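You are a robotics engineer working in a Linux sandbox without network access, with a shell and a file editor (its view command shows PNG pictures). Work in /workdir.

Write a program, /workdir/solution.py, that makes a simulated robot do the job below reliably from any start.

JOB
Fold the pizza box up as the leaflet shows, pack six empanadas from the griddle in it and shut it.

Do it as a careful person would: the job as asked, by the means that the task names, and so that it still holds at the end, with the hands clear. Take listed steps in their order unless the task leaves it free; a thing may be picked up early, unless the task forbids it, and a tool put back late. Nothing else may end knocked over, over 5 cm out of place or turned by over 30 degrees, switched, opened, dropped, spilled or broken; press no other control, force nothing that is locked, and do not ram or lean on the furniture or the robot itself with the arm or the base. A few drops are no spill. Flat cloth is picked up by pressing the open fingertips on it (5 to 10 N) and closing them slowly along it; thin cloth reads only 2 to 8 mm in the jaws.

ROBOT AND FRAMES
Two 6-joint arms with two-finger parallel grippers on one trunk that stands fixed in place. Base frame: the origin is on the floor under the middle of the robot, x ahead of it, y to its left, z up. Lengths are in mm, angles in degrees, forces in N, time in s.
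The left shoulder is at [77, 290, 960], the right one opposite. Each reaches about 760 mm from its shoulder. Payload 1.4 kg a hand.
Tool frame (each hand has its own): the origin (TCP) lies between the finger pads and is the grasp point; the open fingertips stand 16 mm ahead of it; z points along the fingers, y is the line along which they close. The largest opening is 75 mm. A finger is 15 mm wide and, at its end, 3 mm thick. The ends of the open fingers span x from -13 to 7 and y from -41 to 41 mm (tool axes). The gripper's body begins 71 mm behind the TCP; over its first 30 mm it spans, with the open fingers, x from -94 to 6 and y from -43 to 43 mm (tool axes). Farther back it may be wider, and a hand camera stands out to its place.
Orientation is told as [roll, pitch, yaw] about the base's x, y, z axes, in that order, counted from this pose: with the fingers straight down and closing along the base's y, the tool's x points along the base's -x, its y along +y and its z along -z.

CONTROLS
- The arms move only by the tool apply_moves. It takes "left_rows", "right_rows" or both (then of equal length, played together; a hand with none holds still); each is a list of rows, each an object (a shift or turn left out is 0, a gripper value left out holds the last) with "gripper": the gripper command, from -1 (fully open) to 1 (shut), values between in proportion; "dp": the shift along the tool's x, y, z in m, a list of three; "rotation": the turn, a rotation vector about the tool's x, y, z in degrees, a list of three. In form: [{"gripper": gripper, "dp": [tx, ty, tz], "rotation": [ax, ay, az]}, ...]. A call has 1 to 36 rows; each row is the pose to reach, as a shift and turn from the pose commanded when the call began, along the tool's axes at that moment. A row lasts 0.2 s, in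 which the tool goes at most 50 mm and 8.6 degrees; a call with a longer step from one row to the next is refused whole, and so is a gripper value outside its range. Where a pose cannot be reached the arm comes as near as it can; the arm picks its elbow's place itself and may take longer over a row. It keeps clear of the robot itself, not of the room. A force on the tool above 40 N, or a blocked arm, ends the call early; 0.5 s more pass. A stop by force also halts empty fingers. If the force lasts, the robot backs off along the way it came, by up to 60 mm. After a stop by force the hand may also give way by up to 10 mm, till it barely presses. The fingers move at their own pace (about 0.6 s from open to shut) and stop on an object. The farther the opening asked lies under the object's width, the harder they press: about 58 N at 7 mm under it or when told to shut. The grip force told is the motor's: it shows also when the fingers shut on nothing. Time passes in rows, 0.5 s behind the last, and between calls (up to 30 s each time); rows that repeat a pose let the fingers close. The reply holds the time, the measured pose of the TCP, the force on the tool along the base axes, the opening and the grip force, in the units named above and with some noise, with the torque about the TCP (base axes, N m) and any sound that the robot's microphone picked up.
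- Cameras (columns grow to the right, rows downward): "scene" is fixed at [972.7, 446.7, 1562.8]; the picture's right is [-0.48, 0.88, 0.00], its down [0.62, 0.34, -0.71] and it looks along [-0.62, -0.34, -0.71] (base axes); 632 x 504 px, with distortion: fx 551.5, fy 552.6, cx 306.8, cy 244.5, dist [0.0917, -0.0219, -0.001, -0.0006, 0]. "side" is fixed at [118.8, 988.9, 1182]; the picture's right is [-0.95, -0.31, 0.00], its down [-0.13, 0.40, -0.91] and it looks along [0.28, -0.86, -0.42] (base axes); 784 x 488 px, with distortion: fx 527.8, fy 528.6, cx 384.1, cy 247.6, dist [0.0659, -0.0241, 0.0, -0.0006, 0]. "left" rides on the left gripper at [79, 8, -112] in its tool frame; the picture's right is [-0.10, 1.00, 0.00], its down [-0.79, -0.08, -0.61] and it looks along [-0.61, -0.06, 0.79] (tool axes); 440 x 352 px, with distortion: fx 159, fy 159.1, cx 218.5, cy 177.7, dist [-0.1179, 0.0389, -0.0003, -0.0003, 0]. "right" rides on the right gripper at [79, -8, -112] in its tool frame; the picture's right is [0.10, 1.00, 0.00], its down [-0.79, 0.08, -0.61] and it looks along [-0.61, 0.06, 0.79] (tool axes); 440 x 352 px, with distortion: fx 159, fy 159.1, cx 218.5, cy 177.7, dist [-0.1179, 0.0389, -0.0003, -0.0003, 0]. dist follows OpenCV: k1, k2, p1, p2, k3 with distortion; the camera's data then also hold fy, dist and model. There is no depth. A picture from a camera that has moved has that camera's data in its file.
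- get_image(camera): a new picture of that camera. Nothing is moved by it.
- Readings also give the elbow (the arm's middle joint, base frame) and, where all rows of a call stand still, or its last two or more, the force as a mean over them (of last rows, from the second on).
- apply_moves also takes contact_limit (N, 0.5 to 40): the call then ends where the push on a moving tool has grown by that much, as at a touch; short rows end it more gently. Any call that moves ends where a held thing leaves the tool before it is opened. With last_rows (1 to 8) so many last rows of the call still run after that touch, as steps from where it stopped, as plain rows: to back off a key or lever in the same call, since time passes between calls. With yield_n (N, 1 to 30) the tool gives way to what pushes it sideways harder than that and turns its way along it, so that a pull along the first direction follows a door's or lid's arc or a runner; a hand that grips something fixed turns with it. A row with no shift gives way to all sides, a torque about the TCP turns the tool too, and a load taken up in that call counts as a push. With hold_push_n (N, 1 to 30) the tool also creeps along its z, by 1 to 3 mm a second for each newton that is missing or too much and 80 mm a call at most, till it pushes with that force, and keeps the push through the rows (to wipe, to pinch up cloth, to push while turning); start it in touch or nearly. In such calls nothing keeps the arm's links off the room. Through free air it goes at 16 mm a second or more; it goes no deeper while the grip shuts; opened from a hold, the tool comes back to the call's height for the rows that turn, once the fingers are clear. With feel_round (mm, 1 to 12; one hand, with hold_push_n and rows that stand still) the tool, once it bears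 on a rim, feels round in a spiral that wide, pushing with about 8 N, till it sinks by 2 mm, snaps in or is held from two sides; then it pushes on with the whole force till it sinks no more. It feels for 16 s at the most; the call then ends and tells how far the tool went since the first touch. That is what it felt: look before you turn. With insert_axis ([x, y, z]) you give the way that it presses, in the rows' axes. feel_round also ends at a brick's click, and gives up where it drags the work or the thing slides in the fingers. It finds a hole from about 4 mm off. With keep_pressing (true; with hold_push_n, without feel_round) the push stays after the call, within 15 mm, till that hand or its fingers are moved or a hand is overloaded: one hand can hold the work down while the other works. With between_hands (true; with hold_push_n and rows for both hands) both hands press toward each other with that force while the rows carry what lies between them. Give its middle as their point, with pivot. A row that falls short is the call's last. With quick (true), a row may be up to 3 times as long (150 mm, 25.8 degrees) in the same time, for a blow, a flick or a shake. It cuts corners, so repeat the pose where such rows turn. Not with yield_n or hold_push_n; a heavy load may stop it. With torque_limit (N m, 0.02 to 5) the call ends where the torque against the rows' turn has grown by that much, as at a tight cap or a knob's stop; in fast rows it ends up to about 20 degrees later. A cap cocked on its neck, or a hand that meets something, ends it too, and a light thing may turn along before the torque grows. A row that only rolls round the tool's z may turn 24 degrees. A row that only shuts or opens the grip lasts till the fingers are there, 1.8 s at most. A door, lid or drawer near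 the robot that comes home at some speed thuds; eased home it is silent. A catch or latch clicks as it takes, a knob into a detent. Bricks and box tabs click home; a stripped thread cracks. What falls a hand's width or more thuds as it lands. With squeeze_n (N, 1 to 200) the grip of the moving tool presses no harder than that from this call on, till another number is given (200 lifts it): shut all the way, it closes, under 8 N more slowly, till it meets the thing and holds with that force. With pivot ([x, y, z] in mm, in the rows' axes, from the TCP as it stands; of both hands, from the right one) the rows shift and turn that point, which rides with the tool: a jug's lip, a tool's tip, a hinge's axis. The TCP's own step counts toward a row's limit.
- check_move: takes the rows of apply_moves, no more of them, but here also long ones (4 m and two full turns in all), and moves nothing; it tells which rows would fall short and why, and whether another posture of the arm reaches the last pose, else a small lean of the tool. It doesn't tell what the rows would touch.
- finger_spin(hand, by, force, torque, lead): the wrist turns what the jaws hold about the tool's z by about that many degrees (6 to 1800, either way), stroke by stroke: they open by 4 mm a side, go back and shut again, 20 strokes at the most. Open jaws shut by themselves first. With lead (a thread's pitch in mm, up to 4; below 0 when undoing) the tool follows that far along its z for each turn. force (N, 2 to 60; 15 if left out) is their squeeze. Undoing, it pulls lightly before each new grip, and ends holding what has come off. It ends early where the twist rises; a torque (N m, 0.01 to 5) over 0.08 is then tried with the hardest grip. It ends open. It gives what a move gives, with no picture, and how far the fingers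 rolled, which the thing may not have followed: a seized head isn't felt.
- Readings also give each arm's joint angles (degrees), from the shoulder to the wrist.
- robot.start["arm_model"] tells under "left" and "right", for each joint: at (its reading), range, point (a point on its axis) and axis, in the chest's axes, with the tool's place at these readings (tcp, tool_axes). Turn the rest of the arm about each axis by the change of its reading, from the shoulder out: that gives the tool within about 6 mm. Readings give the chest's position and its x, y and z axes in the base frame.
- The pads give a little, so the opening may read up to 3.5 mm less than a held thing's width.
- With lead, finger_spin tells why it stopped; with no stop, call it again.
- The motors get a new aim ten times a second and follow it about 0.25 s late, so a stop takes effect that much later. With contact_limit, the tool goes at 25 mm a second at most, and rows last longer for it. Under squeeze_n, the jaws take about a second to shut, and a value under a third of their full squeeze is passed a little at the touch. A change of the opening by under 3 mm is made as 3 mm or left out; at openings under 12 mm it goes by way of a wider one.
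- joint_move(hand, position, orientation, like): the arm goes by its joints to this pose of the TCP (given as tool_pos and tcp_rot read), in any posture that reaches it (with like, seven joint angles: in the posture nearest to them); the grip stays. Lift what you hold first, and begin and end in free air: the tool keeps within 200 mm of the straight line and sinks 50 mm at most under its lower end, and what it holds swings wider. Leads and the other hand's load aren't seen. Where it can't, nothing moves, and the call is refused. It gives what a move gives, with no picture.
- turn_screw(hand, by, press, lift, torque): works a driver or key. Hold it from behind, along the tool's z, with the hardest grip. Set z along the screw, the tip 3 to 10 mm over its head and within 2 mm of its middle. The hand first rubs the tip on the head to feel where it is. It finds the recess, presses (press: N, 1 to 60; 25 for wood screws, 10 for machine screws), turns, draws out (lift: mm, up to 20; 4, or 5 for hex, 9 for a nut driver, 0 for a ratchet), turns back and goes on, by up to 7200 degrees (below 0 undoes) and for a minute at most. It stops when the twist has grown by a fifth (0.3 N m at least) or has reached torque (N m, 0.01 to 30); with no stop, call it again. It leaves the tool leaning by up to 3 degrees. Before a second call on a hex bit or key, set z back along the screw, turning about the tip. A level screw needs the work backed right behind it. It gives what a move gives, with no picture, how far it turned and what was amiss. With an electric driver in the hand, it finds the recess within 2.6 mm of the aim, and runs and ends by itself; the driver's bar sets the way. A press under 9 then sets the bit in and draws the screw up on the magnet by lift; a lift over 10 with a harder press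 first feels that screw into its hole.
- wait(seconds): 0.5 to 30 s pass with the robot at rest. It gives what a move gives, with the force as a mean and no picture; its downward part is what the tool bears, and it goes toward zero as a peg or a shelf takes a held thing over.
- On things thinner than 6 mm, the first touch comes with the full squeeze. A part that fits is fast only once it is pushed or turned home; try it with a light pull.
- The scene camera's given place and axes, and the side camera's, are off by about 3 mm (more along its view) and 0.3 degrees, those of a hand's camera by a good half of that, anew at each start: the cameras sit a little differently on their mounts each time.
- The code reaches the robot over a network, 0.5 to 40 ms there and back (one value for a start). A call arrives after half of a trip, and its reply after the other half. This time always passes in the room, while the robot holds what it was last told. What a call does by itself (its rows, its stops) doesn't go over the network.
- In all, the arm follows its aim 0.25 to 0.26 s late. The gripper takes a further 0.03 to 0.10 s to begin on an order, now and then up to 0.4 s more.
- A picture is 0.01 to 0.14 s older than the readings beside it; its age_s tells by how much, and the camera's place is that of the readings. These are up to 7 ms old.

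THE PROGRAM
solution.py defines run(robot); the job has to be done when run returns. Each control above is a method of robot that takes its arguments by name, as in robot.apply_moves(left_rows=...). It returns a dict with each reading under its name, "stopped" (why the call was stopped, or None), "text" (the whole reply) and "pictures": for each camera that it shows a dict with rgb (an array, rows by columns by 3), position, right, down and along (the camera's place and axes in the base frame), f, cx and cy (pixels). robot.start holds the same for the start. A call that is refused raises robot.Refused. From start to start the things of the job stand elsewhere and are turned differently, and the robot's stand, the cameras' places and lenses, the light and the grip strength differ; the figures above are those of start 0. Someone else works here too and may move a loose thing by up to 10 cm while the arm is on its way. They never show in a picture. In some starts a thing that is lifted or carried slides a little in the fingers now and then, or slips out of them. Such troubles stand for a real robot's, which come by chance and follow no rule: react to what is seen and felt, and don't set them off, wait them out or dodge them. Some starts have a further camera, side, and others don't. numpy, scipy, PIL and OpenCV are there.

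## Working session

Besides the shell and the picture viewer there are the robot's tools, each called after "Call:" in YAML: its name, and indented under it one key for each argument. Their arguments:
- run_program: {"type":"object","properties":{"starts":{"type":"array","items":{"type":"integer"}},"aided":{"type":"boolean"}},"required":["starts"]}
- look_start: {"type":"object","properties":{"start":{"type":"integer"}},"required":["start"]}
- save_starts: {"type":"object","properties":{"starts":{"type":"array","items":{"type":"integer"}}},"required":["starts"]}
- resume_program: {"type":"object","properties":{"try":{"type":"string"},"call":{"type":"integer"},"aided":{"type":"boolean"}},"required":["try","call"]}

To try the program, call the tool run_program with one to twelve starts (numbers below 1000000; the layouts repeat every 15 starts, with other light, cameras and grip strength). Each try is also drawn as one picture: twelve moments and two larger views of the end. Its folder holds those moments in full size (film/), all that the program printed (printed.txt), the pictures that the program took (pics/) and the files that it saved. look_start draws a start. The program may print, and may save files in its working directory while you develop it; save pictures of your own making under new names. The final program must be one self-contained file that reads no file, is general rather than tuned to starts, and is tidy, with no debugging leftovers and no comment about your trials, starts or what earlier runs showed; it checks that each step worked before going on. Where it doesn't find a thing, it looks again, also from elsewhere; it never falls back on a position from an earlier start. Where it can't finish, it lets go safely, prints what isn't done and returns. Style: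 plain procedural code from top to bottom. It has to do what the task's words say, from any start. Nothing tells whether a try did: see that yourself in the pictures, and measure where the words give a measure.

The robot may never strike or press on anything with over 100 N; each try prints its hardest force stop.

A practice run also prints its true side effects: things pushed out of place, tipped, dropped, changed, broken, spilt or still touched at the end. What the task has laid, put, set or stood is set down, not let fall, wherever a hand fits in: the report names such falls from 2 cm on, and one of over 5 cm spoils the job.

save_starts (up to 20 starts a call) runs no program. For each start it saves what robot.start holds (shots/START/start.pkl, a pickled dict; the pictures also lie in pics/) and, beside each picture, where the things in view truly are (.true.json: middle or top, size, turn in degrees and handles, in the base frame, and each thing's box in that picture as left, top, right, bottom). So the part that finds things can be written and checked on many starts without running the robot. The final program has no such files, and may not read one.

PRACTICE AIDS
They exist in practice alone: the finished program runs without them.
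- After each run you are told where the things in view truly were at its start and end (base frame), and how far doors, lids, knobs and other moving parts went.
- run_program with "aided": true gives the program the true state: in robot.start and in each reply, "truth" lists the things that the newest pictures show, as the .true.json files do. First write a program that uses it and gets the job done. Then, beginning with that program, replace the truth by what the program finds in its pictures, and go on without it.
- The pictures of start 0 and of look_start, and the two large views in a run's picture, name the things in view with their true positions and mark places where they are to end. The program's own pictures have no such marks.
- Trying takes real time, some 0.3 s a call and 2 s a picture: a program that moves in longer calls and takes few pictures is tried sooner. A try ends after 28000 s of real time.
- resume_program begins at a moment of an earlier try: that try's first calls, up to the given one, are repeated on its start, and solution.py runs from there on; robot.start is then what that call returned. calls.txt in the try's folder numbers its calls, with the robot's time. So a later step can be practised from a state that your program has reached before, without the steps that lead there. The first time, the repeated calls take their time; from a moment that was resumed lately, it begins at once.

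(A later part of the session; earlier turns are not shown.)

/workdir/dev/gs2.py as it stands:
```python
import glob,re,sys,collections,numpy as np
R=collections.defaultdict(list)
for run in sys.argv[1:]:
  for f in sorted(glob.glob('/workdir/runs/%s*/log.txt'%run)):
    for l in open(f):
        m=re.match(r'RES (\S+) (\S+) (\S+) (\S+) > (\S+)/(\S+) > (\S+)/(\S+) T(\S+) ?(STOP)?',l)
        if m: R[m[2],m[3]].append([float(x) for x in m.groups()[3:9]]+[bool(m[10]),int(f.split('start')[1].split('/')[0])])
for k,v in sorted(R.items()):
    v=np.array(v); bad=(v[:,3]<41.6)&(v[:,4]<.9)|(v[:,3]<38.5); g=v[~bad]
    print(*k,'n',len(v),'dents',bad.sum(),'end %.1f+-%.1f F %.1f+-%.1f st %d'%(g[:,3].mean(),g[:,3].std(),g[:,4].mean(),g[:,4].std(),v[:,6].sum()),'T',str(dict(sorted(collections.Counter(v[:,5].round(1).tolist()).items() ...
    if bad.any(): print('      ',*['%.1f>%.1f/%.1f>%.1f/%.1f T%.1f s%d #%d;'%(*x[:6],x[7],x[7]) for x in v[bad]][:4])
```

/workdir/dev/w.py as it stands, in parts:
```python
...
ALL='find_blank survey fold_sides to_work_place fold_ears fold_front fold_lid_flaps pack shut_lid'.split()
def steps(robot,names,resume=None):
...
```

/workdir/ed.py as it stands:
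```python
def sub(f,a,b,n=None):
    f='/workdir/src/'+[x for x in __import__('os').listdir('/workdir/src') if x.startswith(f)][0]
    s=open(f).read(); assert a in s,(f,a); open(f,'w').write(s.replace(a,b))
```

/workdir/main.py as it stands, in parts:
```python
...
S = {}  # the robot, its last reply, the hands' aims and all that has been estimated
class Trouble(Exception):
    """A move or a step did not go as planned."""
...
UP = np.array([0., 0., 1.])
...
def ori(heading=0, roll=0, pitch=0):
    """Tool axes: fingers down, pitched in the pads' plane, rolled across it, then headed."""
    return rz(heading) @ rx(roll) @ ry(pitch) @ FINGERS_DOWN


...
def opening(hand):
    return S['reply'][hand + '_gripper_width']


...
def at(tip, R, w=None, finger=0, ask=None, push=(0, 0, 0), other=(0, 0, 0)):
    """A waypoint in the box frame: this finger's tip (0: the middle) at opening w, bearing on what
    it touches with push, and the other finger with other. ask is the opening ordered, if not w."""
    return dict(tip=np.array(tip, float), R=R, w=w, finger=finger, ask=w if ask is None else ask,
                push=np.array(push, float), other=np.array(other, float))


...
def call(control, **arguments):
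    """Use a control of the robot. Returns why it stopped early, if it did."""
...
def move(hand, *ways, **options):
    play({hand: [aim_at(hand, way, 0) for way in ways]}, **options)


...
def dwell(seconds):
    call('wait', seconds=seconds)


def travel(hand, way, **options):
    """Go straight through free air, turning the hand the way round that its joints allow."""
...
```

```bash
cd /workdir && python3 dev/gs2.py 128 | cut -c1-300; grep -h "^RES" runs/128*/log.txt | awk '{print $4}' | sort | uniq -c; grep -h "^RES" runs/128_start2/log.txt | head -20; ls runs | tail -8
```

```text
s200 45.6_-2.2_-2.2 n 492 dents 4 end 40.2+-0.3 F 4.6+-0.8 st 326 T {0.7:32,0.8:93,0.9:211,1.0:107,1.1:7,1.2:25,1.3:12,1.4:3,1.6:2}
       42.2>39.8/0.1>39.8/0.1 T1.4 s5 #5; 42.6>40.2/0.0>40.2/0.0 T1.6 s5 #5; 42.3>40.3/0.0>40.3/0.1 T1.4 s8 #8; 42.3>40.6/0.0>40.6/0.1 T1.4 s8 #8;
s200 46.1_-2.2_-2.2 n 776 dents 1 end 40.7+-0.2 F 3.2+-0.6 st 74 T {0.7:185,0.8:69,0.9:96,1.0:22,1.2:238,1.3:163,1.4:3}
       42.7>40.2/0.0>40.2/0.1 T1.4 s5 #5;
s200 46.6_-2.2_-2.2 n 777 dents 0 end 41.1+-0.2 F 2.4+-0.4 st 10 T {0.7:178,0.8:71,0.9:4,1.0:3,1.2:336,1.3:184,1.4:1}
    492 45.6_-2.2_-2.2
    776 46.1_-2.2_-2.2
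    777 46.6_-2.2_-2.2
RES 0 s200 45.6_-2.2_-2.2 43.1 > 40.6/3.9 > 40.6/3.7 T1.2 
RES 0 s200 46.1_-2.2_-2.2 42.8 > 40.6/4.6 > 40.6/4.4 T0.9 
RES 0 s200 46.6_-2.2_-2.2 43.4 > 40.9/2.6 > 40.9/3.2 T1.3 
RES 0 s200 45.6_-2.2_-2.2 43.1 > 40.6/3.7 > 40.6/3.8 T0.7 
RES 0 s200 46.1_-2.2_-2.2 42.8 > 40.6/4.4 > 40.6/3.7 T0.9 STOP
RES 0 s200 46.6_-2.2_-2.2 43.4 > 40.9/3.5 > 40.9/3.0 T1.2 
RES 0 s200 45.6_-2.2_-2.2 43.1 > 40.6/3.8 > 40.6/4.1 T0.7 
RES 0 s200 46.1_-2.2_-2.2 42.8 > 40.6/4.3 > 40.6/4.4 T0.9 STOP
RES 0 s200 46.6_-2.2_-2.2 43.4 > 40.9/2.8 > 40.9/3.1 T0.7 
RES 0 s200 45.6_-2.2_-2.2 43.1 > 40.6/4.5 > 40.9/4.4 T1.3 
RES 0 s200 46.1_-2.2_-2.2 42.8 > 40.6/4.4 > 40.6/5.1 T0.8 STOP
RES 0 s200 46.6_-2.2_-2.2 43.7 > 41.2/3.3 > 41.2/3.2 T1.2 
RES 0 s200 45.6_-2.2_-2.2 42.2 > 40.3/4.6 > 40.3/5.2 T0.9 
RES 0 s200 46.1_-2.2_-2.2 43.4 > 40.9/3.7 > 40.9/3.4 T1.2 
RES 0 s200 46.6_-2.2_-2.2 44.0 > 41.2/2.5 > 41.2/2.6 T0.7 
RES 0 s200 45.6_-2.2_-2.2 42.5 > 40.3/5.0 > 40.3/5.3 T0.9 STOP
RES 0 s200 46.1_-2.2_-2.2 43.4 > 40.9/3.6 > 40.9/3.2 T0.7 
RES 0 s200 46.6_-2.2_-2.2 44.0 > 41.2/2.6 > 41.2/2.6 T1.2 
RES 0 s200 45.6_-2.2_-2.2 42.5 > 40.3/4.7 > 40.3/5.0 T0.8 STOP
RES 0 s200 46.1_-2.2_-2.2 43.4 > 40.9/2.8 > 40.9/2.7 T0.7 
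127_start11
127_start2
127_start5
127_start8
128_start11
128_start2
128_start5
128_start8
```

```bash
cd /workdir && cat > /tmp/a.py <<'E'
import glob,re,collections,numpy as np
for f in sorted(glob.glob('runs/128*/log.txt')):
    rows=[];cnt=collections.Counter()
    for l in open(f):
        m=re.match(r'RES (\S+) (\S+) (\S+) (\S+) > (\S+)/(\S+) > (\S+)/(\S+) T(\S+) ?(STOP)?',l)
        if m:
            i=cnt[m[1]];cnt[m[1]]+=1
            rows.append([float(m[3][:4]),i%5==4 or i==0]+[float(x) for x in m.groups()[3:9]])
    r=np.array(rows)
    for s in (46.6,46.1):
      for j in (0,1):
        v=r[(r[:,0]==s)&(r[:,1]==j)]
        print(f[5:16],s,j,len(v),'mid %.1f+-%.2f min %.1f max %.1f'%(v[:,2].mean(),v[:,2].std(),v[:,2].min(),v[:,2].max()),'end %.1f'%v[:,5].mean(),'F %.1f+-%.1f min %.1f'%(v[:,6].mean(),v[:,6].std(),v[:,6].min()))
E
python3 /tmp/a.py
```

```text
128_start11 46.6 0 150 mid 43.7+-0.19 min 43.2 max 44.0 end 41.2 F 2.3+-0.4 min 1.4
128_start11 46.6 1 40 mid 43.7+-0.21 min 43.2 max 44.0 end 41.2 F 2.3+-0.3 min 1.6
128_start11 46.1 0 150 mid 43.2+-0.23 min 42.8 max 43.6 end 40.8 F 3.1+-0.5 min 1.9
128_start11 46.1 1 40 mid 43.2+-0.22 min 42.8 max 43.6 end 40.7 F 3.2+-0.5 min 2.0
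128_start2/ 46.6 0 150 mid 43.9+-0.20 min 43.1 max 44.0 end 41.2 F 2.5+-0.4 min 1.6
128_start2/ 46.6 1 40 mid 43.9+-0.18 min 43.1 max 44.0 end 41.2 F 2.6+-0.3 min 2.0
128_start2/ 46.1 0 150 mid 43.4+-0.14 min 42.8 max 43.7 end 40.9 F 3.4+-0.4 min 2.3
128_start2/ 46.1 1 40 mid 43.4+-0.14 min 42.8 max 43.7 end 40.9 F 3.4+-0.4 min 2.7
128_start5/ 46.6 0 151 mid 43.8+-0.21 min 43.0 max 44.2 end 41.2 F 2.2+-0.4 min 1.1
128_start5/ 46.6 1 40 mid 43.8+-0.20 min 43.0 max 44.2 end 41.2 F 2.2+-0.4 min 1.5
128_start5/ 46.1 0 151 mid 43.1+-0.22 min 42.7 max 43.7 end 40.7 F 3.0+-0.7 min 0.1
128_start5/ 46.1 1 40 mid 43.1+-0.20 min 42.9 max 43.5 end 40.6 F 3.1+-0.8 min 1.9
128_start8/ 46.6 0 162 mid 43.7+-0.20 min 43.1 max 44.2 end 41.0 F 2.4+-0.4 min 1.2
128_start8/ 46.6 1 44 mid 43.7+-0.21 min 43.4 max 44.0 end 41.0 F 2.4+-0.4 min 1.4
128_start8/ 46.1 0 162 mid 43.2+-0.22 min 42.8 max 43.7 end 40.6 F 3.2+-0.7 min 1.9
128_start8/ 46.1 1 43 mid 43.2+-0.18 min 43.1 max 43.7 end 40.7 F 3.1+-0.6 min 1.9
```

```bash
cd /workdir && cat > /tmp/e.py <<'E'
from ed import sub
sub('h_','''    return S['reply']['right_grasp_force'] > 1.2


def close_gently():
    """Close to just under the empanada's width, short of a squeeze that would dent it. The jaws
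    shut in 3 mm steps and end most gently after a run-up of 11 mm, begun from an opening move."""
    for i, width in enumerate((41, 41, 41, 40.2, 39.4, 38.4, 37.2)):
        for ask in (47, width + 11, width)[i > 0:]:
            call('apply_moves', right_rows=[dict(gripper=1 - ask / 37.5)], squeeze_n=7.9)
        dwell(.5)
        if S['reply']['right_grasp_force'] > (2.8 if i < 2 else 2.2):
            return
    raise Trouble('the jaws found no empanada')
''','''    return S['reply']['right_grasp_force'] > .9


def close_gently():
    """Close to just under the empanada's width, short of a squeeze that would dent it. Asked for a
    little over 2 mm, the jaws take their shortest step and do not press on at its end."""
    def jaws(width):
        call('apply_moves', right_rows=[dict(gripper=1 - width / 37.5)])
        return opening('right')

    for start in (46.6, 46.5, 46.3, 46, 45.6, 45.1, 44.5, 43.8, 43, 42.2):
        width = jaws(jaws(start) - 2.2)
        if -3.6 < width - start < -2:
            jaws(width - 2.2)
            dwell(.5)
            if S['reply']['right_grasp_force'] > 1.9:
                return
        jaws(52)
    raise Trouble('the jaws found no empanada')
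''')
sub('h_',"travel('right', at(P + 100 * UP, ori(heading, 0, pitch), w), squeeze_n=7.9)","travel('right', at(P + 100 * UP, ori(heading, 0, pitch), w), squeeze_n=200)")
E
PYTHONPATH=/workdir python3 /tmp/e.py && ./build && cat > solution.py <<'E'
import sys; sys.path.insert(0,'/workdir/dev')
from w import *
D["emps"]=1
def run(robot): steps(robot,ALL)
E
./dry 119_start69 survey fold_sides to_work_place fold_ears fold_front fold_lid_flaps "bring_to(pack_place(),(8,10,3))" shut_lid 2>&1 | tail -5 | cut -c1-200
```

```text
                                  ~~~~~~~~~^^^^^^^^^^^^^^
  File "/workdir/main.py", line 321, in camera_of
    name, (c, A) = shot['name'], shot['told']
                   ~~~~^^^^^^^^
TypeError: 'NoneType' object is not subscriptable
```

```bash
cd /workdir && ./dry 119_start69 survey fold_sides to_work_place fold_ears fold_front fold_lid_flaps "bring_to(pack_place(),(8,10,3))" shut_lid 2>&1 | tail -22 | cut -c1-200; cat dry; cat src/i_lid.py
```

```text
fold_front calls 169, 389 s, pictures 45 box [393. 207.   6.]
fold_lid_flaps calls 268, 622 s, pictures 79 box [384.  75.   4.]
bring_to(pack_place(),(8,10,3)) calls 273, 634 s, pictures 81 box [387.  58.   3.]
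Traceback (most recent call last):
  File "/workdir/./dry", line 77, in <module>
    try: exec(a,vars(main)) if not a.isidentifier() else getattr(main,a)()
                                                         ~~~~~~~~~~~~~~~^^
  File "/workdir/main.py", line 1781, in shut_lid
    lies_open = lid_lies_open()
  File "/workdir/main.py", line 1655, in lid_lies_open
    return brown_share(snap('left'), 265, CARD) < .5
           ~~~~~~~~~~~^^^^^^^^^^^^^^^^^^^^^^^^^
  File "/workdir/main.py", line 1649, in brown_share
    brown, shown = from_above(shot, 'brown', height, grid)
                   ~~~~~~~~~~^^^^^^^^^^^^^^^^^^^^^^^^^^^^^
  File "/workdir/main.py", line 479, in from_above
    pixels, ahead = project(shot, camera_of(shot, S['x']), points)
                                  ~~~~~~~~~^^^^^^^^^^^^^^
  File "/workdir/main.py", line 321, in camera_of
    name, (c, A) = shot['name'], shot['told']
                   ~~~~^^^^^^^^
TypeError: 'NoneType' object is not subscriptable
#!/usr/bin/env python3
"dry RUN MARK step... : run steps against a perfect mock; report reach, arm gap, shelf, and travel through card"
import sys,os,pickle,glob,traceback,collections; sys.path[:0]=['/workdir','/workdir/dev']; os.chdir('/workdir/dev/out')
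import numpy as np, main, clear
from main import *
from builtins import print
np.set_printoptions(precision=0,suppress=True,linewidth=200)
d=pickle.load(open(glob.glob('/workdir/runs/%s*/mark_%s.pkl'%(sys.argv[1],sys.argv[2]))[0],'rb')); S.update(d['S']); S.setdefault('unsure',[]); S.setdefault('worked',set()); S.setdefault('tried',[])
P=dict(S['aim']); Wd={'left':75.,'right':75.}; bad=collections.OrderedDict(); T=[0,0,0]
def where(): return '/'.join('%s:%d'%(f.name,f.lineno) for f in traceback.extract_stack() if f.filename.endswith('main.py') and f.name not in('play','move','call','press_on','aim_at'))[-70:]
def note(kind,v,extra=''):
    k=(where(),kind)
    if k not in bad or v<bad[k][0]: bad[k]=(v,extra)
def rep():
    r=dict(stopped=None,text='I heard: click, click' if 'seat_tabs' in where() else '',clock=0)
    for h,(p,R) in P.items(): r.update({h+'_tool_pos':p,h+'_tcp_rot':Rotation.from_matrix(R@FINGERS_DOWN).as_euler('xyz',degrees=True),h+'_gripper_width':Wd[h],h+'_grasp_force':3,h+'_joint angles':0})
    return r
def handpts(h):
    p,R=true_pose(h,*P[h]); w=Wd[h]/2
    F=np.vstack([main.FINGERS+[0,s*w,16] for s in(-1,1)]+[[[x,y,z] for x in(-94,-45,6) for y in(-43,0,43) for z in(-71,-101)],[[95,y,-112] for y in(-20,20)]])
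    return p+F@R.T
class Mock:
    def apply_moves(s,**k):
        P0=dict(P); n=max(len(k.get(h+'_rows',[])) for h in P0); T[0]+=1; T[1]+=n*.2+.5
        for i in range(n):
            for h in P0:
                if h+'_rows' in k:
                    r=k[h+'_rows'][i]; p,R=P0[h]; old=P[h]; P[h]=(p+R@r['dp']*1000,R@turned(r['rotation']))
                    assert np.linalg.norm(old[0]-P[h][0])<50 and np.linalg.norm(turn_of(old[1].T@P[h][1]))<8.6,where()
                    if 'gripper' in r: Wd[h]=(Wd[h] if 'crack' in where() else 8 if 'pinch' in where() or 'seat' in where() else 2.5 if Wd[h]>1 and 'travel' not in where() else 0) if r['gripper']==1 else 37.5*(1-r['gripper'])
                    q=inverse(h,*P[h])
                    if room(q)<1: note('room '+h,room(q),q)
                    if 'travel' in where():
                        X=handpts(h)
                        if X[:,2].min()<S['x'][2]+35: note('low '+h,X[:,2].min()-S['x'][2])
                        for name,(A,t) in panel_frames(S['x']).items():
                            pl=SLABS[name][0]; dd=(((X-t)@A)@pl[:,:3].T-pl[:,3]).max(1).min()
                            if dd<10: note('card %s %s'%(h,name),dd)
            b=[clear.balls(h,*P[h]) for h in P0]; g=clear.gap(*b); sh=min(map(clear.shelf,b))
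            if g<28: note('gap',g,[to_box(P[h][0]) for h in P0])
            if '_start4' in sys.argv[1] or '_start19' in sys.argv[1] or '_start34' in sys.argv[1]:
                for h,bb in zip(P0,b):
                    X=np.vstack([handpts(h),bb]); r=np.r_[np.zeros(len(X)-len(bb)),clear.RAD[clear.KIND]*(clear.KIND!=3)*(clear.KIND!=4)*(clear.KIND!=0)]; t=(X[:,:2]-(655,285))@(-.682,.731)
                    dd=np.hypot(np.maximum(0,-t),np.maximum(0,666+.27*(X[:,2]-740)-X[:,:2]@(.731,.682)))-r
                    if dd.min()<25: note('leaflet '+h,dd.min(),X[dd.argmin()])
                    cc=np.linalg.norm((P[h][0]+P[h][1]@main.CAMERA-SHOULDER[h])[:2])
                    if cc<115: note('camera '+h,cc)
            if sh<15: note('shelf',sh,[P[h][0] for h in P0])
        return rep()
    Refused=KeyError
    def joint_move(s,**k): return rep()
    def wait(s,seconds): T[1]+=seconds; return rep()
S['robot']=Mock(); S['reply']=rep()
_lag=main.lag_for
def lag_for(hand,q,F,M):
    l=_lag(hand,q,F,M)
    if room(q+l)<0 and abs(l).max()>0: note('loaded room '+hand,room(q+l),q+l)
    return 0*l
main.lag_for=lag_for
def look(hand,views,loose={},reach=0):
    for v in views:
        if reaches(hand,v): travel(hand,v); T[2]+=1
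        else: note('view unreachable',0,joints_for(hand,v)[0])
main.look=look; main.calibrate=lambda h,v: look(h,list(v))
def seta(n,a): S['x'][CREASE[n]]=a
def after(name,g):
    if not hasattr(main,name): return
    f=getattr(main,name)
    def w(*a,**k): r=f(*a,**k); g(*a,**k); return r
    setattr(main,name,w)
after('crack',lambda f,e: seta(f['name'],17)); after('squeeze',lambda f,top: seta(f['name'],92 if 'wing' in f['name'] else 82))
after('raise_flap',lambda f,goal,roll,s: seta(f['name'],(56 if 'flap' in f['name'] else 72) if s else 35))
after('sweep_ear',lambda h,s,e,*a: seta(SIDE_NAME[s]+EAR_NAME[e],93)); after('crease_front',lambda: seta('front wall',8))
after('raise_front',lambda: seta('front wall',90))
exec(open('/workdir/dev/dry_more.py').read())
for a in sys.argv[3:]:
    try: exec(a,vars(main)) if not a.isidentifier() else getattr(main,a)()
    except Trouble as e: print('TROUBLE',e,traceback.format_exc()[-500:]); break
    print(a,'calls %d, %.0f s, pictures %d'%tuple(T),'box',S['x'][[0,1,3]])
for (w,k),(v,e) in bad.items(): print(w,k,'%.0f'%v,e)


# ---------------------------------------------------------------- shutting the lid

def on_lid(wall, bend, s, off=0, u=5):
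    """The point s along the lid and off its outer face, with the back wall and the lid's crease at these folds."""
    t = wall + bend
    return vec(u, HALF + WALL * cos(wall) + s * cos(t) + off * sin(t), 1.5 + WALL * sin(wall) + s * sin(t) - off * cos(t))


def brown_share(shot, v, height):
    """How much of a level square, about this point over the box's middle line, is not covered by white card."""
    c, B = box_frame()
    grid = (np.stack(np.meshgrid(*[np.arange(-70, 71, 4)] * 2), -1) + (0, v)) @ B[:2, :2].T + c[:2]
    brown, shown = from_above(shot, 'brown', height, grid)
    return (shown & (brown > .4)).sum() / max(1, shown.sum())


def lid_lies_open():
    travel('left', at((20, 300, 250), ori(0, 0, -5), 75))
    return brown_share(snap('left'), 265, CARD) < .5


def nudge_back_ears():
    """An ear that a finger has brushed outward would jam the back wall, so push both in again."""
    R = ori(0, -22, -12)
    look('left', [at((0, 175, 110), ori(0, -10, -12), 0)], reach=14)
    for u in (-60, 60):
        behind = at((u, 122, 30), R, 0)
        over = dict(behind, tip=vec(u, 130, 85))
        move('left', over, behind, *[at((u, 94, 30), R, 0, push=(0, -1, 0))] * 2, behind, over, step=10, squeeze_n=200)


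def stop_front():
    """Stand the shut right hand before the front wall, so that the box can't slide that way."""
    R = ori(0, 30, -25)
    travel('right', at((0, -140, 110), R, 0), squeeze_n=200)
    move('right', at((0, -120, 26), R, 0), at((0, -105, 26), R, 0), step=12)


def lift_lid():
    """Raise the lid by its flap till the back wall's crease has given. Let go, it rests clear of the table."""
    look('left', [at((20, 330, 130), ori(), 75)], {'back wall': (0, 12), 'lid flap': (40, 100)}, 14)
    fold, rest = angle('lid flap'), angle('back wall')

    def gripping(t, w=3, ask=0, load=0):
        push = 1.2 * toward(-t) - min(1, t / 15) * toward(90 - t)
        P = on_lid(.85 * t, .15 * t, LID_LENGTH, u=10) + 20 * toward(90 - t - fold)
        ways = [at(P, ori(0, min(fold - 90 + t, 42) - less, -24 - t / 10), w, ask=ask, push=load * push)
                for less in range(0, 21, 2)]
        return next((way for way in ways if reaches('left', way)), ways[-1])

    start, folds = gripping(rest, 40, 40), np.linspace(rest, 85, 13)
    travel('left', dict(start, tip=start['tip'] - 70 * start['R'][:, 2]), squeeze_n=25)
    move('left', start, *[gripping(rest)] * 5, step=20)
    if not in_jaws('left'):
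        raise Trouble('the lid flap is not in the jaws')
    move('left', *[gripping(t, load=1) for t in folds[1:]], step=15, carry_on=lambda: in_jaws('left'))
    dwell(5)
    move('left', *[gripping(t) for t in folds[11:4:-1]], step=20)
    end = gripping(folds[5], 50, 50)
    move('left', *[end] * 3, dict(end, tip=end['tip'] - 50 * end['R'][:, 2]),
         at(end['tip'] + (0, 20, 100), ori(0, -20, -20), 50), step=20)


def swing_lid():
    """Get under the lid's edge with the shut left hand, swing it over and hold it ajar."""
    def leaned(lean):
        return ori(0, -lean, -12 - .4 * lean)

    def under_edge(wall, bend, lean, depth, force=0):
        R = leaned(lean)
        return at(on_lid(wall, bend, 193, 2) + depth * R[:, 2] + 4 * R[:, 1], R, 0, push=force * toward(-wall - bend))

    def on_face(wall, bend, s, R, force):
        return at(on_lid(wall, bend, s, 3), R, 0, push=force * toward(-wall - bend))

    start = under_edge(14, 0, 55, 30)
    travel('left', dict(start, tip=start['tip'] + (0, 75, 160)), squeeze_n=200)
    move('left', dict(start, tip=start['tip'] + (0, 60, 0)), dict(start, tip=start['tip'] + (0, 10, 0)))
    move('left', under_edge(25, 5, 55, 35, 1.5), under_edge(45, 10, 48, 45, 1.5), on_face(65, 14, 140, leaned(35), 1.5),
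         on_face(82, 18, 140, leaned(20), 1.5), on_face(90, 25, 140, leaned(8), 1.5), step=12)
    move('left', on_face(90, 38, 125, ori(0, -8, -15), 1.8), on_face(90, 48, 100, ori(0, -20, -15), 2.2), step=10)
    move('right', at((0, -150, 45), ori(0, 25, -25), 0), at((0, -190, 150), ori(0, 20, -25), 75))
    move('left', on_face(90, 60, 70, ori(0, -40, -15), 3), step=10)
    believe([CREASE['back wall'], CREASE['lid']], (90, 59), (2, 4))


FRONT_VIEWS = [at((20, -190, 150), ori(0, 25, -20), 75), at((0, -210, 170), ori(70, 0, -25), 75)]


def on_lid_top(ajar, s, roll, push=(0, 0, 0), off=2):
    return at(on_lid(90, 90 - ajar, s, off, 0), ori(0, roll, -20), 75, 1, push=push)


def fold_flap_in(farther):
    """One right fingertip keeps the lid down while the other takes the flap in behind the front wall."""
    S['lag'], force = np.zeros(6), 3.5
    for ajar, v, z, share in ((24, -104, 100, .4), (21, -90, 91, .8), (18, -84, 81, 1), (14, -84, 69, 1),
                              (10, -85, 60, .9), (5, -89, 58, .4)):
        R = ori(0, atan(WALL + 5 + (HALF - v - 74) * sin(ajar) / cos(ajar) - z, 74), -20)
        for _ in range(4):
            way = at((0, v + farther, z), R, 75, -1, push=share * vec(0, force, -2), other=DOWN)
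            if press_on('right', way, .6, step=6)[1] > -2 or share < 1:
                break
            force += .8
    return tip_of('right', 1)[2] < 77


def tuck():
    """The right hand takes the lid over from the left, which then backs the box, and presses it home."""
    travel('right', on_lid_top(30, 160, -5, off=65), squeeze_n=200)
    move('right', on_lid_top(30, 150, -5, off=40), on_lid_top(30, 150, -3), on_lid_top(26, 150, 0, 1.5 * DOWN), step=12)
    R = ori(0, -15, -12)
    move('left', at(on_lid(90, 60, 70, 20), ori(0, -40, -15), 0), at((0, 135, 70), ori(0, -25, -12), 0),
         at((0, 125, 38), R, 0), at((0, 107, 38), R, 0, push=(0, -2, 0)), step=12)
    for farther in (0, 3, 6):
        if fold_flap_in(farther):
            move('right', on_lid_top(5, 150, 3, (0, -1.5, -2)), step=8)
            move('right', on_lid_top(3, 165, 0, (0, -1, -3)), on_lid_top(0, 170, 0, 8 * DOWN), step=6)
            dwell(5)
            break
        move('right', on_lid_top(16, 130, 5), on_lid_top(26, 150, 0), step=8)
    move('left', at((0, 140, 38), R, 0), at((0, 180, 150), R, 0))
    P = tip_of('right', 1)
    move('right', *[at(P + height * UP, ori(0, 0, -20), 75, 1) for height in (2, 100)], step=12)


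def lid_is_shut():
    """No empanada may show through the opening, and the lid's edges must lie level with the walls."""
    shots = []
    for view in FRONT_VIEWS:
        travel('right', view)
        shots.append(snap('right'))
    if brown_share(shots[0], 0, WALL) > .1:
        return False
    believe([CREASE['back wall'], CREASE['lid'], CREASE['lid flap']], 90, 1)
    recognise(shots + [snap(name) for name in S['fixed']], {'lid': (72, 95)}, 14)
    return angle('back wall') + angle('lid') > 176


def shut_lid():
    if S['unsure']:
        look('right', FRONT_VIEWS, reach=45)
    S['unsure'] = []
    try:
        lies_open = lid_lies_open()
        stop_front()
        if lies_open:
            nudge_back_ears()
            lift_lid()
        swing_lid()
        look('right', FRONT_VIEWS, {'lid': (30, 80), 'lid flap': (30, 110)}, 14)
        if angle('lid') < 48:
            raise Trouble('the lid is caught on a side wall')
        tuck()
        park('left')
        dwell(15)
        if not lid_is_shut():
            raise Trouble('the lid does not stay shut')
        park('right')
    except Trouble:
        S['unsure'] = carried_by('back wall')
        raise
```

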